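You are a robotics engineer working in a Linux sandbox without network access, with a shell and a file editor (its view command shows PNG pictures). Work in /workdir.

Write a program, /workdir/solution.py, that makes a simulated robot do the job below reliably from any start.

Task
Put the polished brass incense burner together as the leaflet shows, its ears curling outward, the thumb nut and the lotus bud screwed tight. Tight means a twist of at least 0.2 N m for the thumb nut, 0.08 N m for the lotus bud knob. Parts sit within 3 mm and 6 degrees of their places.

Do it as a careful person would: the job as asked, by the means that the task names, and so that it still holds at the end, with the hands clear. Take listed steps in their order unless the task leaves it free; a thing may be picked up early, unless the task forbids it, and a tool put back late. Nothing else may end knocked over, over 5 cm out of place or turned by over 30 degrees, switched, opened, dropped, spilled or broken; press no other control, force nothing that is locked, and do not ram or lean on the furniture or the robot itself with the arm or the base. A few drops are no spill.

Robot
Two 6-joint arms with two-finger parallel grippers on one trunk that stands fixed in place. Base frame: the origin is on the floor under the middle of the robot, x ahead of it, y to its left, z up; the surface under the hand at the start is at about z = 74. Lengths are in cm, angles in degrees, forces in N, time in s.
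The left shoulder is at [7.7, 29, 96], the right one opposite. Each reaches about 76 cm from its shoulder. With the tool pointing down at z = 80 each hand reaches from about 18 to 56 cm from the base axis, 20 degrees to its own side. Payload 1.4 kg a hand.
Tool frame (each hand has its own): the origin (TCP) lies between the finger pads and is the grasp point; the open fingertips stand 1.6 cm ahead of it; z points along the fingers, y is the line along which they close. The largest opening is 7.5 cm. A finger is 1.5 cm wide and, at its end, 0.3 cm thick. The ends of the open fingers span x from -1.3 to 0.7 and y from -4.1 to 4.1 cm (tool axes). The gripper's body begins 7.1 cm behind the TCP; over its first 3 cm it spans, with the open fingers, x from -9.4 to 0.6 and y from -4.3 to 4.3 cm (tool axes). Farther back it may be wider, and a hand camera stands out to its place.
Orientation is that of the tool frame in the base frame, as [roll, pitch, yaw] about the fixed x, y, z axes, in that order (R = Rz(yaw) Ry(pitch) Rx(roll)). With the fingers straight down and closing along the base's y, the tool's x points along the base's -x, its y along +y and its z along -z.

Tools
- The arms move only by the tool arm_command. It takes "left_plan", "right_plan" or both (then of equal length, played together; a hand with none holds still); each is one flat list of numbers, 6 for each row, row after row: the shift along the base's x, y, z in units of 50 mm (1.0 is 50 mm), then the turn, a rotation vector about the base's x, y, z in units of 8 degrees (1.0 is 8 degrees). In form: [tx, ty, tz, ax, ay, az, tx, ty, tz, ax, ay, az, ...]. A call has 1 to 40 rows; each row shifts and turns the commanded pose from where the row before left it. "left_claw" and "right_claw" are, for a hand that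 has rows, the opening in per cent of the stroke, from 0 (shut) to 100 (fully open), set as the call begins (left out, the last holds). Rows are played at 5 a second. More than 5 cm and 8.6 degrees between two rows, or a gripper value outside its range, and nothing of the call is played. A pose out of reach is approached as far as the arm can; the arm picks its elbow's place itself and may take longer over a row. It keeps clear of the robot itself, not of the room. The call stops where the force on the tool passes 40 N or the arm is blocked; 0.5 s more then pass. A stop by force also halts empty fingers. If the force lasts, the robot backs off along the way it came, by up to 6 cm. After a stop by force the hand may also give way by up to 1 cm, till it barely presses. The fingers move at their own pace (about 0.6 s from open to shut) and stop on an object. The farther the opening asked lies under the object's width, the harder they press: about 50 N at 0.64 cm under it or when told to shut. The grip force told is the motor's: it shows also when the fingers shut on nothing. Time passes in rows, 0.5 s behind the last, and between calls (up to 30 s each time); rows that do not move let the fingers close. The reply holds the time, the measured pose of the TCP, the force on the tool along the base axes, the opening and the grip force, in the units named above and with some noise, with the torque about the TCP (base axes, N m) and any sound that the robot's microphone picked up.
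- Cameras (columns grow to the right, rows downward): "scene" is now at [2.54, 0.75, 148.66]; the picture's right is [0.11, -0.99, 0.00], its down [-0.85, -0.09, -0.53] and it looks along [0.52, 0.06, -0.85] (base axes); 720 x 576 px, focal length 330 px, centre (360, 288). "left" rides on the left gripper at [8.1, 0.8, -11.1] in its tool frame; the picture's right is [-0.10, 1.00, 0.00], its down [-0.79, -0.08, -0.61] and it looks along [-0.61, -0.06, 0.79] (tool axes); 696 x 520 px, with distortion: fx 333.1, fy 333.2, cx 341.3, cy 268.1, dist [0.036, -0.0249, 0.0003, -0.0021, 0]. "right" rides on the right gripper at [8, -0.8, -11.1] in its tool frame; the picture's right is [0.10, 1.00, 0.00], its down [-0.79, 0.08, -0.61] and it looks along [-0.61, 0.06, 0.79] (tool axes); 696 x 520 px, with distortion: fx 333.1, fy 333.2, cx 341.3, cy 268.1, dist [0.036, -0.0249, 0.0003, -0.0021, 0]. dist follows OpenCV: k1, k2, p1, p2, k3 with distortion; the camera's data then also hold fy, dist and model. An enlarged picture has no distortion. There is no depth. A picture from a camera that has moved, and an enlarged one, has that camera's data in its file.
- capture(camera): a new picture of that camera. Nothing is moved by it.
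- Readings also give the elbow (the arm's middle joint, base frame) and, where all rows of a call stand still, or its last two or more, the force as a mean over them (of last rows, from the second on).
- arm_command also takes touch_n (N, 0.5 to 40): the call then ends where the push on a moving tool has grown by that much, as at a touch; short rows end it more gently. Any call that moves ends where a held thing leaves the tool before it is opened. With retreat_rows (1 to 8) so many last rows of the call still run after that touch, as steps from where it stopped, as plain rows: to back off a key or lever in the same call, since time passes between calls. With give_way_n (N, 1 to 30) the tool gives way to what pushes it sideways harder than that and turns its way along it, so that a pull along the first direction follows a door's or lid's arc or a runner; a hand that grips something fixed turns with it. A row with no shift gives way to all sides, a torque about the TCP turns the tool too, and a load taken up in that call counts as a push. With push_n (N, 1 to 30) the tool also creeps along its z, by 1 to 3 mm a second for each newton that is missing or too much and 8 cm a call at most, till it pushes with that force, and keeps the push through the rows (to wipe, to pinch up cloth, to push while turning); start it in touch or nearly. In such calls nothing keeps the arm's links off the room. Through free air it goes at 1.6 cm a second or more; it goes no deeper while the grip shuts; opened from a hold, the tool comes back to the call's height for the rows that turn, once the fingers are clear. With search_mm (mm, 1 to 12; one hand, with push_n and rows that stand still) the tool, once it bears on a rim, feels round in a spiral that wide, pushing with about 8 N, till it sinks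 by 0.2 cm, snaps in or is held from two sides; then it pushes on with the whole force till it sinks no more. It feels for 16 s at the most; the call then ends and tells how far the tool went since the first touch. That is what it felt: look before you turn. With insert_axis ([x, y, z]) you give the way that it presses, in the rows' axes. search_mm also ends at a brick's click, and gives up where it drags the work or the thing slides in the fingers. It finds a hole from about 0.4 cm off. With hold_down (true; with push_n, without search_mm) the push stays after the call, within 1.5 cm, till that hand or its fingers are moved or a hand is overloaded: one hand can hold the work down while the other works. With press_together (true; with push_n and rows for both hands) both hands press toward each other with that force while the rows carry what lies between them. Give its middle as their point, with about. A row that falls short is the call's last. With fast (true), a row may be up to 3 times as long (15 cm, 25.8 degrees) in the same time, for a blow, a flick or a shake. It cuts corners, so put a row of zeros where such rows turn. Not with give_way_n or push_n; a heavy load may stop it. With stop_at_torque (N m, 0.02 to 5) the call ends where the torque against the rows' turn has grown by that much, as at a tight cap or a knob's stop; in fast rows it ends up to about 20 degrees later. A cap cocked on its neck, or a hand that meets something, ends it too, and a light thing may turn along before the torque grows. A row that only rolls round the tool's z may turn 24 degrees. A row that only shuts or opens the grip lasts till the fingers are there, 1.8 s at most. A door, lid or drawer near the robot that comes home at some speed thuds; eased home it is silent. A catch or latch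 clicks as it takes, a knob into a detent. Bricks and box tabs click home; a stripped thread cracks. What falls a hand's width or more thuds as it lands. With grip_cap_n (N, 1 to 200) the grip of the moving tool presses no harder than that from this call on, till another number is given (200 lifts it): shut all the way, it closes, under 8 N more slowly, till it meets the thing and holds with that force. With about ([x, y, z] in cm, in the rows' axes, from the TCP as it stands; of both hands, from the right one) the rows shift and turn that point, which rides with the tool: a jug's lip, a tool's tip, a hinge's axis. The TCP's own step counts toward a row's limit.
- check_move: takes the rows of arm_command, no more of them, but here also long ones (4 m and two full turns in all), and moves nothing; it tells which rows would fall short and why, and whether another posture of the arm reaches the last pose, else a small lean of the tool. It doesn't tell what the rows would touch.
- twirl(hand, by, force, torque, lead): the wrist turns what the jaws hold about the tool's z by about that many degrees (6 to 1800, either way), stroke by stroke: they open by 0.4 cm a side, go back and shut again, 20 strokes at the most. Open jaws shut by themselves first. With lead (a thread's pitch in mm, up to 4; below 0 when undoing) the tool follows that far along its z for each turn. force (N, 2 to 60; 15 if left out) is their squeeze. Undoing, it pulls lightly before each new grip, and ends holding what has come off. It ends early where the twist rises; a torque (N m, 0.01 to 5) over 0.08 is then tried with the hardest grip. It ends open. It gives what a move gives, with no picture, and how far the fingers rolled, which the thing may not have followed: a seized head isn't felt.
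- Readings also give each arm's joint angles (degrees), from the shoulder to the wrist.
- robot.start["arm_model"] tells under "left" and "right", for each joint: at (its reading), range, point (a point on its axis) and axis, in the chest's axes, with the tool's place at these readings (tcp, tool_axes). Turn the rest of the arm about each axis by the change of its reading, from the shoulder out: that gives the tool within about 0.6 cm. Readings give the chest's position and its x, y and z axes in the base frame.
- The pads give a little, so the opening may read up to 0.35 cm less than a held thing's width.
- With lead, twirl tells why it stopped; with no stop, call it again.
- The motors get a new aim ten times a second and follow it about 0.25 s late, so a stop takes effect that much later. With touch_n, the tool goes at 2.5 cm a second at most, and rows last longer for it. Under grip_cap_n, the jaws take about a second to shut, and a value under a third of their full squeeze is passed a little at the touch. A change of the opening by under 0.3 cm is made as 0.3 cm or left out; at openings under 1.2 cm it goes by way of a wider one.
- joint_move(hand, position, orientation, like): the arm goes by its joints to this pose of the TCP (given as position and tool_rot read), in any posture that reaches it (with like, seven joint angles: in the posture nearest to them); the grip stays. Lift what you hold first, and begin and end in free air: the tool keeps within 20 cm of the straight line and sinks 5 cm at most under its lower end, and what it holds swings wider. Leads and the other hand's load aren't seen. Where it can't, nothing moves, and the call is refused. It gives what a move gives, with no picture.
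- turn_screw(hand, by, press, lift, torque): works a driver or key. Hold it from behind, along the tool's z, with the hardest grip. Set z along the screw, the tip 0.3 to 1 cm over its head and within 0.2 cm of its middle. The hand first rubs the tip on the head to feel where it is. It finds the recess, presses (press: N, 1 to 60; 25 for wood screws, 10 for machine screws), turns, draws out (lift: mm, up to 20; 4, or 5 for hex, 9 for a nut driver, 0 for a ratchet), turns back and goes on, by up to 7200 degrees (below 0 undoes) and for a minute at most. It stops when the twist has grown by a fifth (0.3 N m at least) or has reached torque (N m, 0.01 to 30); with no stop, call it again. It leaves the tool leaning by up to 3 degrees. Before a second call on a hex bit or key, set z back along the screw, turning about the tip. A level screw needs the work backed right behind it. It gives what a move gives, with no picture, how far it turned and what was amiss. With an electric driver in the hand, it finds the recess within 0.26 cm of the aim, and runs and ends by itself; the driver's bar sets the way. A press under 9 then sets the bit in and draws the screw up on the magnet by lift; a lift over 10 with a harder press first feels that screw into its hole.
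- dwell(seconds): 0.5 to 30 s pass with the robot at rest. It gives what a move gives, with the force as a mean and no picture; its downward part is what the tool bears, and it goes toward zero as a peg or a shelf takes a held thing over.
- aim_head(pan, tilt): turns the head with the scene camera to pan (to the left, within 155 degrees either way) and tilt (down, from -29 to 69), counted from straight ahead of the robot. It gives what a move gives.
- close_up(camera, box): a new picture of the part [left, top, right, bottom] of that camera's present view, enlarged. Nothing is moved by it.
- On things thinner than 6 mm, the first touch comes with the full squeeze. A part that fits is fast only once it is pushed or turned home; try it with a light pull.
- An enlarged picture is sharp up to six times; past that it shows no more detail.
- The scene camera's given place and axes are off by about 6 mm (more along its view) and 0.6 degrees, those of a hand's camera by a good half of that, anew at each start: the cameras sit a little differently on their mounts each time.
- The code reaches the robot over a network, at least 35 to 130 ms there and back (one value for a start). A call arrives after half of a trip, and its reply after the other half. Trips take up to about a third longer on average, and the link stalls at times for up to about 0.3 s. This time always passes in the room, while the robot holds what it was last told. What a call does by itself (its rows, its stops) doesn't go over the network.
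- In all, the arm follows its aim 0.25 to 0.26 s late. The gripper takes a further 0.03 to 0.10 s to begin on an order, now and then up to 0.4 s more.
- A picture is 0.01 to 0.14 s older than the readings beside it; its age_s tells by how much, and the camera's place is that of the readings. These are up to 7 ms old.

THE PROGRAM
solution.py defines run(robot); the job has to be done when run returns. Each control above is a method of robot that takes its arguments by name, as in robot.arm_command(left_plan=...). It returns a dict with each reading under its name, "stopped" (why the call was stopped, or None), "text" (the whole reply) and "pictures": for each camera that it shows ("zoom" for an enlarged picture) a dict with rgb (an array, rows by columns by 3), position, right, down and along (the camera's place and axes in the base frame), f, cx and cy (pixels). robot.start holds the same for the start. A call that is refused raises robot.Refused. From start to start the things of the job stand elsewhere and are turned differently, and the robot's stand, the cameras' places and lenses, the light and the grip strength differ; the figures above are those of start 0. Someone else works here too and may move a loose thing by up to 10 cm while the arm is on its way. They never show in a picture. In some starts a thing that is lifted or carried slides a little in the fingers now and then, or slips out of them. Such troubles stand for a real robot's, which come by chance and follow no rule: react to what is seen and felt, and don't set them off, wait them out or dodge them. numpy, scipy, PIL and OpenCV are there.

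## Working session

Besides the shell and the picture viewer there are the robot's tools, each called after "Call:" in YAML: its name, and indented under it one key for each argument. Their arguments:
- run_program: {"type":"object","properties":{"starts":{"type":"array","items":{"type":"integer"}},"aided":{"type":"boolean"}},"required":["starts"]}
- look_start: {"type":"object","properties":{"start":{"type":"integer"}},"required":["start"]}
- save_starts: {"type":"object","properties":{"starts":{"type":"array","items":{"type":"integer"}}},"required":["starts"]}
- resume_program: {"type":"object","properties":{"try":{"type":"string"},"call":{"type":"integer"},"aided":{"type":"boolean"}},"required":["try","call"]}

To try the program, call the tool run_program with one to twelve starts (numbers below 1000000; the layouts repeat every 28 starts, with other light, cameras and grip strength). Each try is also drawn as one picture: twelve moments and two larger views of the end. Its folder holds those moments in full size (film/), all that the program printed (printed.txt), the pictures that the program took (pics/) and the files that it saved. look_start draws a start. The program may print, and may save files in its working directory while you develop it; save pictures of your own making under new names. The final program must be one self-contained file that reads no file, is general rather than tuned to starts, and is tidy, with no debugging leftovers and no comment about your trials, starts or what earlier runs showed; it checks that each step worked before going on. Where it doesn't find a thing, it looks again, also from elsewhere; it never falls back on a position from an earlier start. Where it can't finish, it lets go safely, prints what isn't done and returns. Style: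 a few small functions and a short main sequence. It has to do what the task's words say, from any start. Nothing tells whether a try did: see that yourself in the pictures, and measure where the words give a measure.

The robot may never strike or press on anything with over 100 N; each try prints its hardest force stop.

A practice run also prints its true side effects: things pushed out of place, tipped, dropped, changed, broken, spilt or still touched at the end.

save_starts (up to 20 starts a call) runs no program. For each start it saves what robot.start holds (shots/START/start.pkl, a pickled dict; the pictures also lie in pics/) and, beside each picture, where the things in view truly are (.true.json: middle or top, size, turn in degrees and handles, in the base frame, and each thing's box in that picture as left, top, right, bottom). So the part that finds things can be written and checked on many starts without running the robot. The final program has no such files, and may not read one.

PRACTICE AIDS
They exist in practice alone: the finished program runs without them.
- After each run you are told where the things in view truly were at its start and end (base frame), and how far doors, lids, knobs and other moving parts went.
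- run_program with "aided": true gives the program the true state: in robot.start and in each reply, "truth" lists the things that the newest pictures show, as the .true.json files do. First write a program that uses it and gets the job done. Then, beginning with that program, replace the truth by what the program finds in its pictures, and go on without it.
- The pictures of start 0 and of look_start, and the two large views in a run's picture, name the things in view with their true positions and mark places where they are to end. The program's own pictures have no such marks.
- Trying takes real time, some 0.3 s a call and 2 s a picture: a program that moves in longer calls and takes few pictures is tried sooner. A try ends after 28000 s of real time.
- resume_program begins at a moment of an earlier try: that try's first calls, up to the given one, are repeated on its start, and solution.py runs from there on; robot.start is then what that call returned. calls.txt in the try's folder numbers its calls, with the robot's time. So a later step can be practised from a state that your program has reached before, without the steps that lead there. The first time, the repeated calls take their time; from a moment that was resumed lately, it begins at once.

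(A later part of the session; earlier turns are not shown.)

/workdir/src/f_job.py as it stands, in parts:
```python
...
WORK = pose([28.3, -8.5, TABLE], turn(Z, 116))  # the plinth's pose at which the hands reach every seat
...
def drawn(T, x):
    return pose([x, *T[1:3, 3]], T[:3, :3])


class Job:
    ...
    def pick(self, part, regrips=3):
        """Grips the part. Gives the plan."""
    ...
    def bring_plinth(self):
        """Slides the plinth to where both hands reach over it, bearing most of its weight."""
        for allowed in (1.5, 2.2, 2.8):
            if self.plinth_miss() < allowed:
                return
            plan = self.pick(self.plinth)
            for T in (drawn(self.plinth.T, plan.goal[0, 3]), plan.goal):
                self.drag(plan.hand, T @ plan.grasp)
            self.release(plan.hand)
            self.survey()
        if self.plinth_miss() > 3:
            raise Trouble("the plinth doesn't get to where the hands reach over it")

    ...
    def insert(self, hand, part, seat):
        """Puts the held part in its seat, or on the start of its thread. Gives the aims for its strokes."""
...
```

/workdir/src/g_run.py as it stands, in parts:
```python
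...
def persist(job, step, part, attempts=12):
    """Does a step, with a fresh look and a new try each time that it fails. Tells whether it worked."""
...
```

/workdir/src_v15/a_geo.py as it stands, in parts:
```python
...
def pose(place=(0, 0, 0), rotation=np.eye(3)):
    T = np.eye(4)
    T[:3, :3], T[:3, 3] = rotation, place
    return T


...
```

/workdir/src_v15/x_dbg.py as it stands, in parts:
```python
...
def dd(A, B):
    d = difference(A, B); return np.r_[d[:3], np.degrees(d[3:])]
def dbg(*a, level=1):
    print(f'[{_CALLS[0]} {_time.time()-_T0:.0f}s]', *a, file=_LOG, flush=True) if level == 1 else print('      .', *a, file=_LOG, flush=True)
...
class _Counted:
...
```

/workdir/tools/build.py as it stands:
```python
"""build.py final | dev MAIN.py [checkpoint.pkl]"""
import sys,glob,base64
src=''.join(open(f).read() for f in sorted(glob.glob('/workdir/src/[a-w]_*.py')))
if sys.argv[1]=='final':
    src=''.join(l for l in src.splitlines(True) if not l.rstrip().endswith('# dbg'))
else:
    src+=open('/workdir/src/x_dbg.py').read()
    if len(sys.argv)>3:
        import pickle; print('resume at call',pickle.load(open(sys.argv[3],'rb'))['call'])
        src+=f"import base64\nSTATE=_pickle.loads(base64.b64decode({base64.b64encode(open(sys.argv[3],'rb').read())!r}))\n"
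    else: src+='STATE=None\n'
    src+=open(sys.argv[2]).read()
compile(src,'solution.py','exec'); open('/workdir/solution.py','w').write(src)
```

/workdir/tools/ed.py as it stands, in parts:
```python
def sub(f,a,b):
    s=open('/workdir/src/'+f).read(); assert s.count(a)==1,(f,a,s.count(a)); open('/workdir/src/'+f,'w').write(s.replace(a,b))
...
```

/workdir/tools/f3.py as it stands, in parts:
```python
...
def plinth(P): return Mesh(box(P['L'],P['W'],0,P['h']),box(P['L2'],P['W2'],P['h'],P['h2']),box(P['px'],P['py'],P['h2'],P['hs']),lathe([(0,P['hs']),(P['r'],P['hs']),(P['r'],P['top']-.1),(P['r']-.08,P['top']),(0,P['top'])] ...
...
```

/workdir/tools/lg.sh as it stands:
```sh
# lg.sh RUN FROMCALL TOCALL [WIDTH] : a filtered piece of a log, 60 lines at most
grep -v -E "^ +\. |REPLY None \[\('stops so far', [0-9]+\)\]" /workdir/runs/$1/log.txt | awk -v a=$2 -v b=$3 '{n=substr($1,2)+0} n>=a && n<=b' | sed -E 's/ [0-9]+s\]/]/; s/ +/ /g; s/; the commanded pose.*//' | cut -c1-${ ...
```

```bash
cd /workdir; cat src/d_arm.py
```

```text
# The arms

STIFFNESS = np.array([80, 80, 80, 10, 10, 10])  # N m a radian
PLAY = np.radians([0.3, 0.8, 0.65, 0.6, 0.5, 0.5])  # how far friction lets each joint rest from its aim
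DROOP = np.radians([2.6, 2.6, 2.6, 4.5, 4.5, 4.5])  # the most that each joint's aim is set beyond where it should be
LIMITS = np.radians([[-130, -80, 12, -70, -85, -116], [130, 110, 158, 101, 85, 116]])
FADE = np.array([2.3, -2.0, 1.75, -1.5, 1.25, -1.0, 0.8, -0.55, 0.3, 0])
PALM = Mesh(*[box(10, 8.6, z, z + 1.95, -4.4) for z in (-11, -9.05)], *[box(7, 7, z, z + 3, -4.4) for z in (-20, -17, -14)],
            box(4, 4.6, -14, -9.7, 8.4), box(6, 3, -13, -10, 3.5))
CORNERS = np.array([(x, side * y, z) for side in (-1, 1) for x, y, z in ((-9.4, 4.3, -7.1), (10.4, 2.3, -9.7), (10.4, 2.3, -14),
                                                                         (-7.9, 3.5, -20), (-0.9, 3.5, -20))])
BULK = [(8.4, 0, -12, 4.5), (-4.4, 0, -9, 7), (-4.4, 0, -16, 5.5)]  # balls round the camera, the palm and the wrist
TIPS = np.array([(x, side * y, z) for side in (-1, 1) for x, y, z in ((0, 2.8, 1.5), (-9, 5, -5.7))])
PLATFORM = (16, 85.5)  # x and z of the top front edge of what the arms stand on


class Trouble(Exception):
    """A step that didn't work."""


class Linkage:
    """An arm's geometry. Its angles (radians): heading, shoulder, elbow, wrist pitch, wrist yaw and roll."""

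    def __init__(self, start, side):
        model = start["arm_model"][side]
        p, axis = np.array(model["point"]) + start["chest position"], np.array(model["axis"][6])
        hub = p[6] + axis * ((p[5] - p[6]) @ axis)
        tool = pose(np.add(model["tcp"], start["chest position"]), np.transpose(model["tool_axes"]))
        self.base, self.hub = np.r_[p[0, :2], p[1, 2]], apply(inv(tool), hub)
        self.lengths = norm(np.diff([self.base, p[1], p[3], p[4], hub], axis=0), axis=1)

    def tool(self, q):
        T = pose(self.base)
        for axis, angle, link in zip((Z, Y, Y, Y, X, Z), q, (*np.array([X, Z, Z, Z]) * self.lengths[:, None], 0 * Z, -self.hub)):
            T = T @ pose(rotation=turn(axis, np.degrees(angle))) @ pose(link)
        return T

    def facing(self, T):
        """The turn about the vertical that gives the arm its heading, for one pose or for a stack of them."""
        way = unit((T[..., :3, :3] @ self.hub + T[..., :3, 3] - self.base) * [1, 1, 0])
        return np.stack([way, way[..., [1, 0, 2]] * [-1, 1, 0], 0 * way + Z], -1)

    def angles(self, T):
        """The angles for one pose or for a stack of them."""
        offset, upper, fore, wrist = self.lengths
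        x, y, z = np.moveaxis(T[..., :3, :3] @ self.hub + T[..., :3, 3] - self.base, -1, 0)
        R = np.moveaxis(self.facing(T).swapaxes(-1, -2) @ T[..., :3, :3], (-2, -1), (0, 1))
        pitch, yaw, roll = np.arctan2(R[0, 2], R[2, 2]) % (2 * np.pi), np.arcsin(-R[1, 2].clip(-1, 1)), np.arctan2(R[1, 0], R[1, 1])
        r, z = np.hypot(x, y) - offset - wrist * np.sin(pitch), z - wrist * np.cos(pitch)
        elbow = np.arccos(np.clip((r * r + z * z - upper ** 2 - fore ** 2) / (2 * upper * fore), -1, 1))
        shoulder = np.arctan2(r, z) - np.arctan2(fore * np.sin(elbow), upper + fore * np.cos(elbow))
        return np.stack([np.arctan2(y, x), shoulder, elbow, pitch - shoulder - elbow, yaw, roll], -1)

    def forearm(self, T):
        """Points along the middle of the forearm and of the wrist."""
        q = self.angles(T)
        pitches = np.cumsum(q[1:4])
        r, z = np.cumsum(self.lengths[1:] * [np.sin(pitches), np.cos(pitches)], axis=1) + [[self.lengths[0]], [0]]
        elbow, wrist, hub = self.base + np.c_[r * np.cos(q[0]), r * np.sin(q[0]), z]
        return np.r_[np.linspace(elbow, wrist, 7), np.linspace(wrist, hub, 3)]

    def clearance(self, tree, points, T):
        """How far points of the tool's frame, and the forearm, stay from the points in the tree, up to 4 cm."""
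        return min(4, tree.query(apply(T, points), distance_upper_bound=4)[0].min(),
                   tree.query(self.forearm(T), distance_upper_bound=8)[0].min() - 4)

    def jacobian(self, q):
        T = self.tool(q)
        return np.array([difference(T, self.tool(q + 1e-4 * e)) / 1e-4 for e in np.eye(6)]).T


class Hand(Linkage):
    """An arm with its gripper and camera. Poses given to it and by it are true ones, as the cameras see them."""

    def __init__(self, robot, side):
        super().__init__(robot.start, side)
        self.robot, self.side, self.lens = robot, side, robot.start["pictures"][side]
        self.note(robot.start)
        self.mount = inv(self.read) @ View(self.lens).read
        self.aim, self.droop = self.angles(self.read), np.zeros(6)
        self.error = self.sure_error = np.zeros(6)  # of the readings: as last seen, and as both hands last saw it at the burner
        self.held, self.grasp, self.empty_droop = None, None, np.zeros(6)

    def note(self, reply):
        self.read = pose(reply[self.side + "_position"],
                         Rot.from_euler("xyz", reply[self.side + "_tool_rot"], degrees=True).as_matrix())
        self.gap, self.reply = reply[self.side + "_finger_gap"], reply

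    def offset(self, T, read, sign):
        """T moved by the error of the readings, which turns with the arm's heading."""
        facing, T = self.facing(read), T.copy()
        T[..., :3, 3] += facing @ self.error[:3] * sign
        T[..., :3, :3] = facing @ Rot.from_rotvec(sign * self.error[3:]).as_matrix() @ facing.swapaxes(-1, -2) @ T[..., :3, :3]
        return T

    def pose(self):
        return self.offset(self.read, self.read, 1)

    def joints(self, T):
        """The joint readings at which the tool is truly at T."""
        return self.angles(self.offset(T, self.offset(T, self.offset(T, T, -1), -1), -1))

    def ease(self, T):
        """How far the poses are from the arm's limits, from the table and from the robot's own platform; 1 is ample."""
        q = np.stack([self.angles(T), self.joints(T)])
        room = np.degrees(np.minimum(q - LIMITS[0] - np.radians([0, 0, 12, 0, 0, 0]), LIMITS[1] - q)).min((0, -1))
        x, y, z = np.moveaxis(T[..., :3, :3] @ np.r_[TIPS, CORNERS].T + T[..., :3, 3:], -2, 0)
        away = np.hypot(x - self.base[0], y - self.base[1]).min(-1)
        above, lowest = np.maximum(x - PLATFORM[0], z - PLATFORM[1]).min(-1), z[..., len(TIPS):].min(-1)
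        return np.min([room / 12, (lowest - TABLE - 0.7) / 2.5, (away - 12) / 4, (above - 1) / 2], axis=0)

    def effort(self, T):
        """How far the joints have to go to the poses."""
        return 0.1 * np.abs(self.joints(T) - self.aim).sum(-1)

    def cloud(self, gap):
        """Points on the gripper and on what it holds, in the tool's frame."""
        load = [apply(inv(self.grasp), self.held.shape.cloud)] if self.held else []
        return np.concatenate([Mesh(*fingers(gap)).cloud, PALM.cloud, *load])

    def bearing(self, T, point, load):
        """What the joint aims need on top to bear a load (N) that hangs at a point of the tool's frame."""
        return self.jacobian(self.joints(T)).T @ np.r_[Z, np.cross(T[:3, :3] @ point, Z)] * load / 100 / STIFFNESS

    def aim_for(self, T):
        """The joint aims that bring the tool to T under its load."""
        extra = self.bearing(T, apply(inv(self.grasp), self.held.shape.middle), self.held.weight) if self.held else 0
        return np.clip(self.joints(T) + self.droop + extra, *LIMITS)

    def shake(self, q):
        """A step of every joint through its friction, signed so that the tool stays nearly still."""
        steps = PLAY * (np.indices([2] * 6).reshape(6, -1).T * 2 - 1)[32:]
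        return steps[norm(steps @ self.jacobian(q)[:3].T, axis=1).argmin()]

    def call(self, control, **arguments):
        try:
            self.note(getattr(self.robot, control)(**arguments))
        except self.robot.Refused as refusal:
            raise Trouble(f"the {self.side} arm refused a move ({refusal})")

    def play(self, aims, gap=None, **options):
        """Plays joint aims, one a row, the fingers going to the gap. Tells whether an asked-for stop ended it."""
        if gap is not None:
            options[self.side + "_claw"] = float(np.clip(gap / 0.075, 0, 100))
        path = [self.aim]
        for q in np.clip(aims, *LIMITS):
            step = norm(difference(self.tool(path[-1]), self.tool(q)).reshape(2, 3), axis=1) / [4.5, np.radians(8.2)]
            path += list(np.linspace(path[-1], q, int(step.max() / (3 if "fast" in options else 1)) + 2)[1:])
        for first in range(1, len(path), 40):
            batch = path[first:first + 40]
            tools = [self.tool(q) for q in (self.aim, *batch)]
            rows = np.array([difference(A, B) for A, B in zip(tools, tools[1:])]) / np.repeat([5, np.radians(8)], 3)
            self.call("arm_command", **{self.side + "_plan": rows.ravel().tolist()}, **options)
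            self.aim = self.angles(self.read) if self.reply["stopped"] else batch[-1]
            dbg_reply(self)  # dbg
            if any("out of reach" in key for key in self.reply):
                self.aim = self.aim_for(self.pose())
                raise Trouble(f"the {self.side} arm falls short of where it should go")
            if self.reply["stopped"] and "torque" not in self.reply["stopped"]:
                raise Trouble(f"the {self.side} arm was {self.reply['stopped']}")
            if self.reply["stopped"]:
                return True
        return False

    def paced(self, poses, step):
        """Joint aims along the poses that start and end gently, at most step cm apart."""
        aims = np.array([self.aim, *map(self.aim_for, poses)])
        tools = [self.tool(q) for q in aims]
        moves = np.array([difference(A, B) for A, B in zip(tools, tools[1:])])
        way = np.cumsum(np.r_[0, np.maximum(norm(moves[:, :3], axis=1) / step, np.degrees(norm(moves[:, 3:], axis=1)) / 7) + 1e-6])
        count = int(way[-1]) + 4
        speed = np.minimum(1, np.minimum(np.arange(1, count + 1), np.arange(count, 0, -1)) / 3)
        return np.array([np.interp(np.cumsum(speed) / speed.sum() * way[-1], way, q) for q in aims.T]).T

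    def settle(self, aims):
        """Plays the aims and shakes the joints loose at the last."""
        self.play([*aims, *(aims[-1] + FADE[:, None] * self.shake(aims[-1]))])

    def move(self, poses, step=2.5, gain=1.0):
        """Goes along the poses. That share of what it then misses the last by is learnt as droop."""
        self.settle(self.paced(poses, step))
        miss = np.clip(self.joints(poses[-1]), *LIMITS) - self.angles(self.read)
        if gain and np.abs(miss).max() > np.radians(6):
            dbg('held up', np.degrees(miss), np.degrees(self.aim), self.reply[self.side + '_ft_force'], self.read[:3, 3])  # dbg
            self.droop = np.zeros(6)
            self.play([self.aim_for(self.pose())])
            self.start_afresh()
            raise Trouble(f"the {self.side} arm is held up on its way")
        self.droop = np.clip(self.droop + gain * miss, -DROOP, DROOP)

    def start_afresh(self):
        """Counts further moves from where the tool now rests: a stop changes the commanded pose by an untold amount."""
        self.droop = self.empty_droop = np.zeros(6)
        self.aim = self.aim_for(self.pose())

    def note_drift(self, T):
        """Counts half of what the tool misses T by as a drift of the commanded pose, which the next move takes back."""
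        self.aim = self.angles(pose(np.clip((self.pose() - T)[:3, 3] / 2, -0.2, 0.2)) @ self.tool(self.aim))

    def height(self, seat):
        """How far the held part is over the seat."""
        return (self.pose() @ inv(self.grasp) - seat)[2, 3]

    def line(self, T):
        start = self.pose()
        return [nudged(start, t * difference(start, T)) for t in (0.25, 0.5, 0.75, 1)]

    def reach(self, T, within=0.1, step=1.5):
        for gain in (0.8, 0.5, 0.4):
            self.move(self.line(T), step, gain)
            if norm(difference(self.pose(), T) * [1, 1, 0.5, 6, 6, 6]) < within:
                break

    def rub(self, T, radius=0.5, press=2):
        """Presses the held part lightly down and goes round the pose in a spiral that ends in its middle."""
        ways, push = np.sqrt(np.r_[0, np.linspace(0, 1, 28), 0]), self.bearing(T, inv(self.grasp)[:3, 3], -press)
        self.settle([self.aim_for(pose(radius * way * turn(Z, 1080 * way) @ X) @ T) + push for way in ways])

    def grip(self, gap, force=200):
        self.play([self.aim] * 5, gap, grip_cap_n=force)

    def holds(self, part):
        return part.thinnest - 0.45 < self.gap < part.width + 0.4 and self.reply[self.side + "_gripper_force"] > 10

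    def check_grip(self, part):
        if not self.holds(part):
            self.call("dwell", seconds=1)
        if not self.holds(part):
            dbg('no grip', self.gap, self.reply[self.side + "_gripper_force"], self.reply[self.side + "_ft_force"])  # dbg
            raise Trouble(f"the {part.name} is not in the fingers")

    def take(self, part, grasp):
        self.held, self.grasp, self.empty_droop = part, grasp, self.droop.copy()

    def unload(self):
        self.held, self.droop = None, self.empty_droop

    def picture(self, points, margin):
        """An enlarged picture that holds the points, with margin cm round them."""
        local = apply(inv(self.pose() @ self.mount), points)
        size, f = np.array(self.lens["rgb"].shape[1::-1]), self.lens["f"]
        uv = np.clip(f * local[:, :2] / np.maximum(local[:, 2:], 3) + [self.lens["cx"], self.lens["cy"]], 0, size)
        scale = f / local[:, 2].mean()
        half = size * np.clip((np.maximum(np.ptp(uv, axis=0) / 2 + margin * scale, 5.5 * scale) / size).max(), 1 / 12, 0.5)
        middle = np.clip((uv.min(0) + uv.max(0)) / 2, half, size - half)
        frame = np.r_[middle - half, middle + half].astype(int).tolist()
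        view = View(self.robot.close_up(camera=self.side, box=frame)["pictures"]["zoom"])
        view.T = self.pose() @ self.mount
        view.fingers = Rider(view, Mesh(*fingers(self.gap)), self.pose())
        view.gap = self.gap  # dbg
        return view

    def learn(self, view):
        """Takes the error of the readings from a view whose true pose has been found."""
        self.error = (difference(self.read, view.fingers.T).reshape(2, 3) @ self.facing(self.read)).ravel()

    def calibrate(self):
        """Finds where the camera sits on the gripper, from its picture of the open fingers."""
        view = self.picture(apply(self.pose(), [(0, -3, -1), (0, 3, 1)]), 2.5)
        body = Body(view.fingers.mesh)
        body.T = likeliest(view, body, [pose(d * view.T[:3, 2]) @ self.pose() for d in np.arange(-1, 1.1, 0.25)], (), 1.2)[0]
        if fit([view], [body], {body: doubt(0.3, 0.3, 0.3, 0.3)}, (), (8, 5, 3)).share > 0.6:
            self.mount = inv(body.T) @ view.T
        dbg('calibrate', self.side, (inv(self.pose()) @ body.T)[:3, 3])  # dbg
```

```bash
cd /workdir; cat > tools/main_plinth.py <<'E'
def run(robot):
    robot = _Counted(robot)
    job = Job(robot)
    persist(job, job.prepare, job.plinth) and persist(job, job.add, job.plinth, 2)
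    dbg('end', dd(WORK, job.plinth.T))
E
python3 tools/build.py dev tools/main_plinth.py; for r in runs/05[169]_start*; do echo -n "$r: "; awk '/CHECKPOINT brass_plinth|CHECKPOINT plinth/{exit} /drag/{n++} /TROUBLE/{t++} END{print n/2, t+0}' $r/log.txt; done | awk '{printf "%s %s %s; ", substr($1,6), $2, $3}'
```

```text
051_start72: 1 0; 051_start73: 0.5 1; 051_start74: 1 1; 051_start75: 1 0; 051_start76: 1 0; 051_start77: 1 0; 051_start78: 1 1; 051_start79: 1 0; 051_start80: 1 0; 051_start81: 1 0; 051_start82: 1 0; 051_start83: 1 0; 056_start84: 1 0; 056_start86: 1 0; 056_start87: 2 0; 056_start89: 1 1; 056_start90: 1.5 1; 056_start92: 1 0; 056_start94: 1.5 1; 056_start95: 0.5 1; 056_start96: 1 0; 056_start97: 1 0; 059_start100: 1 0; 059_start103: 1 0; 059_start105: 2 1; 059_start110: 1 0; 059_start117: 1 0; 059_start118: 1 0; 059_start122: 1.5 1; 059_start124: 1 0; 
```

Call:
run_program:
  starts: [108]

```text
start 108: the program ran to its end; ended at 394 s after 151 calls; force stops 0; side effects: none; picture: runs/061_start108/film.png
truly, at the start (base frame, cm): brass plinth middle [51.8, 8.4, 79.0], turned -75.0 degrees; burner stem middle [39.2, 37.2, 76.8], turned -174.0 degrees; burner bowl middle [52.4, 39.8, 78.1], turned -3.0 degrees; burner ear middle [57.2, -10.1, 78.3], turned 90.0 degrees; burner ear middle [57.2, -19.9, 78.3], turned -90.0 degrees; pierced burner lid middle [45.5, -12.3, 77.6], turned 34.0 degrees; thumb nut middle [46.3, -22.9, 76.3], turned 74.0 degrees; lotus bud knob middle [39.5, -22.4, 75.4], turned 160.0 degrees; long red lacquer board middle [50.3, 31.8, 74.4], turned -87.0 degrees; square red lacquer board middle [51.0, -15.0, 75.3], turned -90.0 degrees; incense burner leaflet middle [77.6, 17.1, 87.3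], turned -91.0 degrees
truly, at the end (base frame, cm): brass plinth middle [28.8, -6.4, 79.0], turned -63.0 degrees; burner stem middle [39.2, 37.2, 76.8], turned -174.0 degrees; burner bowl middle [52.4, 39.8, 78.1], turned -3.0 degrees; burner ear middle [57.2, -10.1, 78.3], turned 90.0 degrees; burner ear middle [57.2, -19.9, 78.3], turned -90.0 degrees; pierced burner lid middle [45.5, -12.3, 77.6], turned 34.0 degrees; thumb nut middle [46.3, -22.9, 76.3], turned 74.0 degrees; lotus bud knob middle [39.5, -22.4, 75.4], turned 160.0 degrees; long red lacquer board middle [50.3, 31.8, 74.4], turned -87.0 degrees
Trying again: the plinth is not where it was.
Trying again: the plinth doesn't get to where the hands reach over it.
```

```bash
cd /workdir; python3 tools/build.py final; md5sum solution.py; sh tools/lg.sh 061_start108 0 160 190
```

```text
2fb7ace34de9890785811f6b5a433027  solution.py
[7] survey 70 [('plinth', [53.0, 9.0, 79.0, 1.0]), ('stem', [41.0, 38.0, 77.0, 1.0]), ('bowl', [54.0, 40.0, 79.0, 1.0]), ('thumb ', [48.0, -23.0, 76.0, 1.0]), ('first ', [59.0, -10.0, 78.0, 
[8] calibrate left [ 0.37 0.32 -0.03]
[9] calibrate right [ 0.16 -0.06 0.47]
[9] CHECKPOINT survey call 9
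[9] plan plinth 1.2 left 0 use 0 [-22 59 43 66 16 51] [-60 38 82 40 1 4] [28. -8. 74.] [0. 0. 1.]
[12] look plinth 0.75 jump [ 1.14 1.92 -0.76 -1.18 5.8 -0.82] part [53.42 9.02 79.02] [-0. -0. 1.] -0.0 
[12] plan plinth 1.2 left 0 use 0 [-26 51 57 54 12 48] [-64 33 90 32 -3 0] [28. -8. 74.] [0. 0. 1.]
[15] look plinth 0.79 jump [ 0.23 -0.51 -0.04 2.61 0.16 -0.16] part [53.42 9.05 79.01] [-0. 0. 1.] -0.0 
[15] plan plinth 1.2 left 0 use 0 [-25 49 61 51 14 48] [-62 31 93 30 0 1] [28. -8. 74.] [0. 0. 1.]
[17] look plinth 0.72 jump [ 0.04 0.08 -0.04 0.5 -0.01 0. ] part [53.41 9.05 79.01] [-0. 0. 1.] -0.0 
[19] grip plinth 0.69 52.3 [-0.03 0.1 0.13 0.18 0.05 0.21]
[22] drag [ 0.02 -0.13 0.5 -1.74 -2.39 0.76] [-1.23 0.77 0. ]
[25] drag [ 0.28 0.18 0.56 0.65 -1.19 0.82] [-0.75 -0.62 0. ]
[35] survey 60 [('plinth', [29.0, -6.0, 79.0, 1.0]), ('stem', [41.0, 38.0, 77.0, 1.0]), ('bowl', [54.0, 40.0, 79.0, 1.0]), ('thumb ', [48.0, -23.0, 76.0, 1.0]), ('first ', [59.0, -10.0, 78.0
[35] plan plinth 1.2 left 0 use 0 [-60 34 86 44 0 3] [-62 38 78 47 0 1] [28. -8. 74.] [0. 0. 1.]
[38] look plinth 0.77 jump [-0.03 3.33 0.12 -2.56 -0.02 -0.05] part [28.94 -5.56 79.02] [ 0. -0. 1.] -0.0 
[38] plan plinth 1.2 left 0 use 0 [-62 38 81 43 -1 1] [-63 36 83 42 -1 1] [28. -8. 74.] [0. 0. 1.]
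[41] look plinth 0.81 jump [ 0.27 -0.18 0.1 1.54 0.42 -0.23] part [28.97 -8.89 79.02] [ 0. -0. 1.] -0.0 
[41] plan plinth 1.2 left 0 use 0 [-62 40 76 48 -1 0] [-63 39 79 47 -1 0] [28. -8. 74.] [0. 0. 1.]
[43] look plinth 0.79 jump [ 0.07 -0.02 0.14 0.26 0.14 0.24] part [28.96 -8.88 79.02] [-0. 0. 1.] -0.0 
[45] grip plinth 0.69 52.1 [ 0.08 -0.08 0.16 -0.36 0.02 0.07]
[48] drag [ 0.52 -0.37 0.66 -2.15 -2.61 0.32] [-1.37 0.65 0. ]
[51] drag [ 0.31 -0.58 0.58 -3.46 -2.05 0.25] [-0.89 1.35 0. ]
[61] survey 60 [('plinth', [29.0, -6.0, 79.0, 1.0]), ('stem', [41.0, 38.0, 77.0, 1.0]), ('bowl', [54.0, 40.0, 79.0, 1.0]), ('thumb ', [48.0, -23.0, 76.0, 1.0]), ('first ', [59.0, -10.0, 78.0
[61] plan plinth 1.2 left 0 use 0 [-61 34 87 43 -1 2] [-63 38 79 46 -1 0] [28. -8. 74.] [0. 0. 1.]
[64] look plinth 0.28 jump [ 3.68 1.31 1.16 -3.79 0.12 0.08] part [28.58 -5.53 79.03] [0. 0. 1.] 0.0 
[64] TROUBLE the plinth is not where it was
[73] survey 60 [('plinth', [31.0, 3.0, 79.0, 1.0]), ('stem', [41.0, 38.0, 77.0, 1.0]), ('bowl', [54.0, 40.0, 79.0, 1.0]), ('thumb ', [48.0, -23.0, 76.0, 1.0]), ('first ', [59.0, -10.0, 78.0,
[73] plan plinth 1.2 left 0 use 0 [-47 35 86 54 1 17] [-60 52 56 67 0 4] [28. -8. 74.] [0. 0. 1.]
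[76] look plinth 0.79 jump [ 1.82 3. 0.06 2.58 5.02 -0.8 ] part [31.48 3.5 79.02] [-0. -0. 1.] -0.0 
[76] plan plinth 1.2 left 0 use 0 [-53 37 83 55 -2 11] [-61 52 57 66 -2 2] [28. -8. 74.] [0. 0. 1.]
[79] look plinth 0.91 jump [ 0.21 -0.13 -0.12 0.59 -0. -0.14] part [29.66 0.51 79.02] [-0. -0. 1.] -0.0 
[79] plan plinth 1.2 left 0 use 0 [-53 36 84 54 -2 11] [-61 50 58 65 -2 2] [28. -8. 74.] [0. 0. 1.]
[81] look plinth 0.75 jump [-0. 0.09 0.06 0.13 0.09 0.02] part [29.66 0.51 79.02] [-0. -0. 1.] -0.0 
[83] grip plinth 0.69 51.9 [ 0.02 0.02 -0.13 -0.04 0.17 0.02]
[86] drag [ 0.21 -0.47 0.42 -2.06 -3.25 0.31] [-1.53 0.66 0. ]
[89] drag [ 0.47 -0.5 0.39 -2.98 -2.13 0.53] [-1.05 0.98 0. ]
[99] survey 60 [('plinth', [31.0, -6.0, 79.0, 1.0]), ('stem', [41.0, 38.0, 77.0, 1.0]), ('bowl', [54.0, 40.0, 79.0, 1.0]), ('thumb ', [48.0, -23.0, 76.0, 1.0]), ('first ', [59.0, -10.0, 78.0
[99] plan plinth 1.2 left 0 use 0 [-56 39 79 46 0 7] [-61 41 76 47 -1 3] [28. -8. 74.] [0. 0. 1.]
[102] look plinth 0.77 jump [ 1.76 3.53 -0.78 -1.99 -0.41 -0.06] part [31.14 -5.73 79.02] [0. 0. 1.] 0.0 
[102] plan plinth 1.2 left 0 use 0 [-60 44 68 54 -2 3] [-61 42 72 52 -2 2] [28. -8. 74.] [0. 0. 1.]
[105] look plinth 0.87 jump [ 0.12 0.26 0.34 0.59 -0.66 -0.01] part [29.38 -9.26 79.02] [0. 0. 1.] 0.0 
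[105] plan plinth 1.2 left 0 use 0 [-60 50 59 62 -1 2] [-61 47 64 60 -1 2] [28. -8. 74.] [0. 0. 1.]
[107] look plinth 0.79 jump [ 0.14 -0.14 0.22 -0.68 -0.09 -0.03] part [29.38 -9.26 79.02] [0. 0. 1.] 0.0 
[109] grip plinth 0.69 51.9 [ 0.12 -0.11 0.15 -0.04 -0.02 -0.15]
[112] drag [ 0.7 -0.36 0.8 -2.57 -3.36 0.29] [-1.86 0.61 0. ]
[115] drag [ 0.65 -0.84 0.78 -5.69 -2.97 1.01] [-1.52 1.96 0. ]
[125] survey 59 [('plinth', [31.0, -6.0, 79.0, 1.0]), ('stem', [41.0, 38.0, 77.0, 1.0]), ('bowl', [54.0, 40.0, 79.0, 1.0]), ('thumb ', [48.0, -23.0, 76.0, 1.0]), ('first ', [59.0, -10.0, 78.
[125] plan plinth 1.2 left 0 use 0 [-56 37 83 42 0 6] [-61 39 80 43 -1 2] [28. -8. 74.] [0. 0. 1.]
[128] look plinth 0.78 jump [ 1.52 3.29 -0.59 0.55 0.43 -0.3 ] part [30.85 -5.74 79.01] [-0. 0. 1.] 0.0 
[128] plan plinth 1.2 left 0 use 0 [-60 39 77 44 -1 2] [-61 37 81 43 -1 2] [28. -8. 74.] [0. 0. 1.]
[131] look plinth 0.79 jump [ 0.26 -0.06 0.16 1.33 0. -0. ] part [29.33 -9.03 79.01] [-0. 0. 1.] 0.0 
[131] plan plinth 1.2 left 0 use 0 [-60 42 72 50 -1 2] [-61 40 75 49 -1 2] [28. -8. 74.] [0. 0. 1.]
[133] look plinth 0.81 jump [-0.01 -0.08 0.16 0.07 0.2 0.04] part [29.33 -9.02 79.01] [-0. 0. 1.] 0.0 
[135] grip plinth 0.69 52.3 [-0.09 0.08 0.02 -0.07 0.42 0.01]
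[138] drag [ 0.61 -0.25 0.56 -1.7 -2.67 0.74] [-1.54 0.39 0. ]
[141] drag [ 0.38 -0.66 0.45 -3.41 -1.88 0.52] [-0.82 1.46 0. ]
[151] survey 59 [('plinth', [30.0, -6.0, 79.0, 1.0]), ('stem', [41.0, 38.0, 77.0, 1.0]), ('bowl', [54.0, 40.0, 79.0, 1.0]), ('thumb ', [48.0, -23.0, 76.0, 1.0]), ('first ', [59.0, -10.0, 78.
[151] TROUBLE the plinth doesn't get to where the hands reach over it
[151] end [2. 2.6 0. 0. 0. 0.44]
```

```bash
cd /workdir; cat src/e_plan.py; grep -n "def bare_spots" -A16 src/*.py
```

```text
# Planning grasps

STROKE = 190  # degrees that a part is screwed at one grip
PITCH, THREAD = 0.1, 0.7  # of both threads: a turn, and how high a part sits on its stud before it takes
ASIDE = 6  # how far to one side a hand looks from, if it would see only the edge of a thing
MEETINGS = [(x, y, TABLE) for x in (32, 37, 42, 47) for y in (-5, 0, 5, 10, 15)]  # where a part may pass from hand to hand
Plan = namedtuple("Plan", "merit effort regrips hand start take grasp use goal")


def aimed(place, yaw, lean=0):
    """The tool pointing down at a place, leaning forward along the yaw."""
    return pose(place, turn(Z, yaw) @ turn(Y, -lean) @ DOWN)


def opening(part, use=SEAT):
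    """How wide the fingers come down round the part."""
    return part.width + part.proud + {SEAT: 2.2, OFFER: 0.5, CARRY: 1.6}[use]


def outward(hand, poses, grasps):
    """How far the wrist is to its own side of the part, at each pose (rows) and by each grasp (columns)."""
    return np.sign(hand.base[1]) * poses[:, 1, :3] @ (grasps[:, :3, :3] @ hand.hub + grasps[:, :3, 3]).T


def handiness(hand, part, poses, grasps, back, up, slack=0, tree=None):
    """How easily the hand holds the part at each pose (rows) by each grasp (columns), and draws back or goes up from there
    by so much. 1 is ample, below 0 it can't. The fingers may reach below the part by the slack. With a tree of obstacles,
    their rough distance from the gripper counts too."""
    foot = (poses[:, 2, :3] @ part.mesh.cloud.T + poses[:, 2, 3:]).min(1) - slack
    if part.flat:
        foot = np.minimum(foot - 0.3, TABLE + 2)
    corners = np.concatenate(fingers(opening(part))).reshape(-1, 3) * [1.08, 1, 1]  # with room for the heels to dip
    lowest = np.array([(poses[:, 2, :3] @ apply(grasp, corners).T).min(1) + poses[:, 2, 3] for grasp in grasps])
    merit = np.where(poses[:, 2, :3] @ grasps[:, :3, 2].T > 0, -1, np.minimum(1.2, 4 * (lowest - foot).T))
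    for away in (lambda T: T, lambda T: backed(T, back), lambda T: raised(T, up))[:2 + (up > 0)]:
        for i, j in np.array_split(np.argwhere(merit > 0).T, 1 + merit.size // 300000, axis=1):
            tools = away(poses[i] @ grasps[j])
            merit[i, j] = np.minimum(merit[i, j], hand.ease(tools))
            for *centre, radius in BULK * (tree is not None):
                merit[i, j] = np.minimum(merit[i, j], tree.query(tools[:, :3] @ [*centre, 1], distance_upper_bound=9)[0] - radius)
    return merit


def seat_handiness(hand, part, seats):
    """The same at the seats. There the wrist keeps to its own side, away from the other hand, and a part that is
    screwed is held from straight above, at the start of a stroke."""
    merit = np.minimum(handiness(hand, part, seats, part.grasps, 3, part.entry + 2), (outward(hand, seats, part.grasps) + 8) / 3)
    merit[:, part.uses != SEAT] = -1
    if part.twist:
        roll = hand.joints(seats[:, None] @ part.grasps)[..., 5]
        merit[(part.grasps[:, 2, 2] > -0.999) | (np.abs(np.degrees(roll) + STROKE / 2) > 8)] = -1
    return merit


def roomiest(hand, tree, points, tools, merit, effort, ample):
    """Of the tool poses, the best in merit less effort, once the clearance there and on the way in counts too.
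    Gives (merit, effort, index)."""
    best = (-1, 9, 0)
    for i in np.argsort(effort - merit):
        if merit[i] > max(0, best[0] - best[1] + effort[i]):
            room = min(hand.clearance(tree, points, backed(tools[i], back)) - margin for back, margin in ((0, 0.3), (5.5, 1.2)))
            best = max(best, (min(merit[i], room / ample), effort[i], i), key=lambda b: b[0] - b[1])
    return best


def best_grasp(hand, part, tree, goals, worth, regrips):
    """The hand's best plan to take the part to one of the goals, given their worth for each grasp."""
    starts = np.array(spun(part.T, part.symmetry))
    skew = norm(part.takes[:, :3, 1] - part.grasps[:, :3, 1], axis=1)
    plain = np.where((part.uses == SEAT) | (part.mesh is part.shape), 1.2 / (1 + 4 * skew), -1)
    first = np.minimum(handiness(hand, part, starts, part.takes, 5.5 + part.proud, 0), plain)
    wide, narrow = {use: hand.cloud(opening(part, use)) for use in set(part.uses)}, hand.cloud(part.width + 0.8)
    points, ample = (wide[SEAT], 2.3) if regrips else (narrow[narrow[:, 2] < -0.5], 0.6)
    best, bound = Plan(-1, 0, regrips, hand, *[None] * 5), np.minimum(first.max(0), worth.max(0))
    leaning = 0.2 * (np.where(part.uses == SEAT, part.grasps[:, 2, 2], part.takes[:, :3, 2] @ part.T[2, :3]) + 1)
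    way = 0.008 * (regrips > 0) * norm(goals[:, :3, 3] - part.middle(), axis=1)
    for j in np.argsort(leaning - bound)[:300]:
        if bound[j] > max(0, best.merit - best.effort + leaning[j]):
            picks, ends = starts @ part.takes[j], goals @ part.grasps[j]
            a = roomiest(hand, tree, wide[part.uses[j]], picks, first[:, j], hand.effort(picks), 1.0)
            b = roomiest(hand, tree, points, ends, worth[:, j], way + 0.05 * np.abs(hand.joints(ends)[:, 4:]).sum(1), ample)
            if part.uses[j] == OFFER and not regrips:
                b = worth[:, j].max(), 0.3, 0
            plan = Plan(min(a[0], b[0]), a[1] + b[1] + leaning[j], regrips, hand, starts[a[2]], part.takes[j], part.grasps[j],
                        part.uses[j], goals[b[2]])
            if plan.merit > 0 and (best.grasp is None or plan.merit - plan.effort > best.merit - best.effort):
                best = plan
    return best


def edge_on(plan, part):
    """Whether the fingers close on the faces of a flat part, of which their camera then sees only the edge."""
    return part.flat and abs(plan.take[1, 1]) > 0.8


def vantage(plan, part, tree):
    """The tool's pose for the look before the take."""
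    hand, T = plan.hand, backed(plan.start @ plan.take, 5.5 + part.proud)
    poses = [T @ pose(side * ASIDE * edge_on(plan, part) * Y) for side in (-1, 1)]
    return max(poses, key=lambda T: min(hand.ease(T), hand.clearance(tree, hand.cloud(hand.gap), T) / 2))


def settled(part, T):
    """The pose that the part comes to rest in when it is let go on the table at T."""
    rests = [R for mesh, rotation, _ in part.rests if mesh is part.shape for R in resting(mesh, rotation, range(0, 360, 5))]
    rest = min(rests, key=lambda R: norm((R - T)[:3, :3]) + 0.7 * apply(R, part.shape.cloud)[:, 2].max())
    return pose([*apply(T, part.shape.middle)[:2], TABLE]) @ rest


def spread(poses, part, tree, spots):
    """The poses, which are given round the origin, moved to each spot of the table that has room for the part."""
    moved = [pose(spot) @ np.array(poses) for spot in spots if tree.query(spot)[0] > 5 + part.shape.size / 2]
    return np.reshape(moved, (-1, *np.shape(poses)[1:]))


def lay_downs(part, rotations, tree, spots):
    """Poses on bare table in which the part can be set down, turned in one of those ways, and the poses it then rests in."""
    poses = [T for rotation in rotations for T in resting(part.shape, rotation, range(0, 360, 20))]
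    pairs = np.reshape([(T, raised(settled(part, T), -TABLE)) for T in poses], (-1, 2, 4, 4))
    return spread(pairs, part, tree, spots).swapaxes(0, 1)


def nearest_lay_down(hand, tree, spots):
    """The nearest pose on bare table in which the hand can set down what it holds, if need be just as it holds it."""
    part = hand.held
    for rotations, slack in product((part.lays, [(hand.pose() @ inv(hand.grasp))[:3, :3]]), (0, 1)):
        places = raised(lay_downs(part, rotations, tree, spots)[0], slack)
        merit, tools = handiness(hand, part, places, hand.grasp[None], 5.5, 0, slack)[:, 0], places @ hand.grasp
        merit, _, best = roomiest(hand, tree, hand.cloud(opening(part)), tools, merit, hand.effort(tools), 2.3)
        if merit > 0.2:
            return raised(places[best], -slack)
    raise Trouble(f"there is no room to set the {part.name} down")


def taking_worth(giver, hand, seats):
    """What each grasp (columns) is worth to the hand for each seat (rows), while the giver holds the part.
    The hand has to keep clear of the giver, and its camera has to see the part's face."""
    part = giver.held
    gripper = cKDTree(apply(giver.grasp, Mesh(*fingers(giver.gap), *PALM.stacks).cloud))
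    worth, points = seat_handiness(hand, part, seats), hand.cloud(opening(part))
    for j in np.flatnonzero(part.uses == SEAT):
        worth[:, j] = np.minimum(worth[:, j], gripper.query(apply(part.takes[j], points))[0].min() - 1.5)
    return np.minimum(worth, 0.2 + np.abs((backed(part.takes, 5.5) @ hand.mount)[:, 1, 3]) / 7)


def facing_worth(hand, poses, takes):
    """Above 0 where the hand comes from its own side to take the part, so that the two arms stay apart."""
    return outward(hand, poses, takes) / 6


def meeting(giver, hand, tree, seats):
    """The giver's pose in which the hand best takes the part from it for one of the seats.
    If there is none, grasps like the giver's are no longer offered."""
    part, side, worth = giver.held, np.sign(giver.base[1]), taking_worth(giver, hand, seats).max(0)
    tools = spread([T for height, yaw, lean in product((13, 19), (45, 70, 95, 120), (25, 45, 65, 85))
                    for T in spun(aimed(height * Z, -side * yaw, lean), range(0, 360, 20))], part, tree, MEETINGS)
    holds, poses = np.argsort(-worth)[:30], tools @ inv(giver.grasp)
    takes = part.takes[holds]
    taking = np.minimum(handiness(hand, part, poses, takes, 5.5, 0, tree=tree), facing_worth(hand, poses, takes))
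    merit = np.min([np.minimum(taking, worth[holds]).max(1), giver.ease(tools), giver.ease(backed(tools, 5.5))], axis=0)
    effort = giver.effort(tools) / 3 + np.abs(tools[:, 1:3, 3] - [0, TABLE]).sum(1) / 100
    merit, _, best = roomiest(giver, tree, giver.cloud(giver.gap), tools, merit, effort, 2.3)
    dbg('meeting', round(float(merit), 2), np.round(np.max(worth), 2), merit > 0 and (tools[best][:3, 3], np.degrees(giver.joints(tools[best])).round()))  # dbg
    if merit < 0.2:
        part.uses[norm(part.grasps - giver.grasp, axis=(1, 2)) < 0.5] = CARRY
        raise Trouble(f"there is no room to hand the {part.name} over as it is held")
    return tools[best]


def evened(part):
    """The part's pose, made level or plumb if it is a small thing on the table that seems nearly so: its tilt hardly shows."""
    axis = part.T[:3, 1 if part.flat else 2]
    tilt = (np.degrees(np.arccos(np.clip(axis[2], -1, 1))) + 45) % 90 - 45
    rests = (part.flat or part.small) and abs(tilt) < 13 and part.middle()[2] < TABLE + 3.3
    return about(part.middle(), turn(np.cross(axis, Z), tilt * rests)) @ part.T


def settable(part, poses):
    """Whether the part can go to its seat from each of the poses: a slot's direction shows only from above."""
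    return (poses[..., 2, 2] > 0.8) | (part.symmetry is not BOTH)


def best_plan(part, hands, free, tree, seats, spots, most):
    """The next grasp for one of the free hands. It takes the part to a seat or to the other hand or, where that is too awkward,
    to a place on the table from which it gets there with the fewest new grips; with no more than most, if it can."""
    worth = {hand: seat_handiness(hand, part, seats) for hand in hands}
    worth = {hand: np.where(part.uses == OFFER, min(0.7, worth[other].max()), worth[hand]) for hand, other in (hands, hands[::-1])}
    plans = [best_grasp(hand, part, tree, seats, worth[hand] * settable(part, part.T), 0) for hand in free]
    places, rests = lay_downs(part, part.lays, tree, spots)
    if max(plan.merit for plan in plans) < 0.45 and len(places):
        holds = {hand: handiness(hand, part, places, part.grasps, 5.5, 0, 0.5 * part.flat) for hand in hands}
        takes = {hand: handiness(hand, part, rests, part.takes, 5.5, 0, tree=tree) for hand in hands}
        for regrips in (1, 2, 3):
            value = np.max([np.minimum(takes[hand], worth[hand].max(0)).max(1) for hand in hands], axis=0)
            value *= settable(part, rests) | (regrips > 1)
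            worth = {hand: np.minimum(holds[hand], value[:, None]) for hand in hands}
            plans += [best_grasp(hand, part, tree, places, worth[hand], regrips) for hand in free]
            if max(plan.merit for plan in plans) > 0.6:
                break
    dbg('plans', [round(float(p.merit), 2) for p in plans], level=2)  # dbg
    return max(plans, key=lambda p: (p.grasp is not None, min(p.merit, 0.7) - (p.regrips + (p.regrips > most)) / 4 - 0.3 * p.effort))
src/c_z_find.py:87:def bare_spots(view):
src/c_z_find.py-88-    """Places where the view shows the bare green table."""
src/c_z_find.py-89-    hue, saturation, _ = cv2.split(cv2.cvtColor(view.rgb, cv2.COLOR_RGB2HSV))
src/c_z_find.py-90-    bare = cv2.erode(np.uint8((hue > 75) & (hue < 200) & (saturation > 0.1)), np.ones((9, 9), np.uint8))
src/c_z_find.py-91-    ring = 3 * np.array([turn(Z, angle) @ X for angle in ROUND] + [0 * X])
src/c_z_find.py-92-    return [p for p in np.mgrid[26:48:5, -40:51:5, TABLE:TABLE + 1].reshape(3, -1).T
src/c_z_find.py-93-            if bare[tuple(np.clip(view.pixels(p + ring), 0, view.size - 1).astype(int).T[::-1])].all()]
```

```bash
cd /workdir; cp -r src src_v15_keep 2>/dev/null; python3 - <<'E'
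import sys; sys.path.insert(0,'tools')
from ed import sub
sub('f_job.py','''            plan = self.pick(self.plinth)
            for T in (drawn(self.plinth.T, plan.goal[0, 3]), plan.goal):
''','''            seen = self.plinth.T
            plan = self.pick(self.plinth)
            goal = pose((self.plinth.T - seen)[:3, 3] * [1, 1, 0]) @ plan.goal  # the hand and the head may place things differently
            for T in (drawn(self.plinth.T, goal[0, 3]), goal):
''')
E
sed -n '/def bring_plinth/,/def align/p' src/f_job.py; python3 tools/build.py dev tools/main_plinth.py
```

```text
    def bring_plinth(self):
        """Slides the plinth to where both hands reach over it, bearing most of its weight."""
        for allowed in (1.5, 2.2, 2.8):
            if self.plinth_miss() < allowed:
                return
            seen = self.plinth.T
            plan = self.pick(self.plinth)
            goal = pose((self.plinth.T - seen)[:3, 3] * [1, 1, 0]) @ plan.goal  # the hand and the head may place things differently
            for T in (drawn(self.plinth.T, goal[0, 3]), goal):
                self.drag(plan.hand, T @ plan.grasp)
            self.release(plan.hand)
            self.survey()
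        if self.plinth_miss() > 3:
            raise Trouble("the plinth doesn't get to where the hands reach over it")

    def align(self, hand, seat):
```

Call:
run_program:
  starts: [108,87]

```text
start 108: the program ran to its end; ended at 163 s after 63 calls; force stops 0; side effects: none; picture: runs/062_start108/film.png
truly, at the start (base frame, cm): brass plinth middle [51.8, 8.4, 79.0], turned -75.0 degrees; burner stem middle [39.2, 37.2, 76.8], turned -174.0 degrees; burner bowl middle [52.4, 39.8, 78.1], turned -3.0 degrees; burner ear middle [57.2, -10.1, 78.3], turned 90.0 degrees; burner ear middle [57.2, -19.9, 78.3], turned -90.0 degrees; pierced burner lid middle [45.5, -12.3, 77.6], turned 34.0 degrees; thumb nut middle [46.3, -22.9, 76.3], turned 74.0 degrees; lotus bud knob middle [39.5, -22.4, 75.4], turned 160.0 degrees; long red lacquer board middle [50.3, 31.8, 74.4], turned -87.0 degrees; square red lacquer board middle [51.0, -15.0, 75.3], turned -90.0 degrees; incense burner leaflet middle [77.6, 17.1, 87.3], turned -91.0 degrees
truly, at the end (base frame, cm): brass plinth middle [27.7, -8.5, 79.0], turned -64.0 degrees; burner stem middle [39.2, 37.2, 76.8], turned -174.0 degrees; burner bowl middle [52.4, 39.8, 78.1], turned -3.0 degrees; burner ear middle [57.2, -10.1, 78.3], turned 90.0 degrees; burner ear middle [57.2, -19.9, 78.3], turned -90.0 degrees; pierced burner lid middle [45.5, -12.3, 77.6], turned 34.0 degrees; thumb nut middle [46.3, -22.9, 76.3], turned 74.0 degrees; lotus bud knob middle [39.5, -22.4, 75.4], turned 160.0 degrees; long red lacquer board middle [50.3, 31.8, 74.4], turned -87.0 degrees
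Trying again: the left arm was stopped in row 15 (left hand): the arm was blocked; the commanded pose is now the measured one.

start 87: the program ran to its end; ended at 89 s after 33 calls; force stops 0; side effects: none; picture: runs/062_start87/film.png
truly, at the start (base frame, cm): brass plinth middle [50.9, 17.2, 79.0], turned -81.0 degrees; burner stem middle [45.6, 47.6, 76.8], turned 18.0 degrees; burner bowl middle [57.5, 41.8, 78.1], turned -88.0 degrees; burner ear middle [57.2, -0.1, 78.3], turned 90.0 degrees; burner ear middle [57.2, -9.9, 78.3], turned -90.0 degrees; pierced burner lid middle [47.0, -1.0, 77.6], turned -90.0 degrees; thumb nut middle [50.1, -14.4, 76.3], turned 37.0 degrees; lotus bud knob middle [42.4, -10.4, 76.1], turned 44.0 degrees; square red lacquer board middle [51.0, -5.0, 75.3], turned -90.0 degrees; long red lacquer board middle [53.5, 41.6, 74.4], turned -88.0 degrees
truly, at the end (base frame, cm): brass plinth middle [25.9, -8.4, 79.0], turned -65.0 degrees; burner stem middle [45.6, 47.6, 76.8], turned 18.0 degrees; burner bowl middle [57.5, 41.8, 78.1], turned -88.0 degrees; burner ear middle [57.2, -0.1, 78.3], turned 90.0 degrees; burner ear middle [57.2, -9.9, 78.3], turned -90.0 degrees; pierced burner lid middle [47.0, -1.0, 77.6], turned -90.0 degrees; thumb nut middle [50.1, -14.4, 76.3], turned 37.0 degrees; lotus bud knob middle [42.4, -10.4, 76.1], turned 44.0 degrees; long red lacquer board middle [53.5, 41.6, 74.4], turned -88.0 degrees
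```

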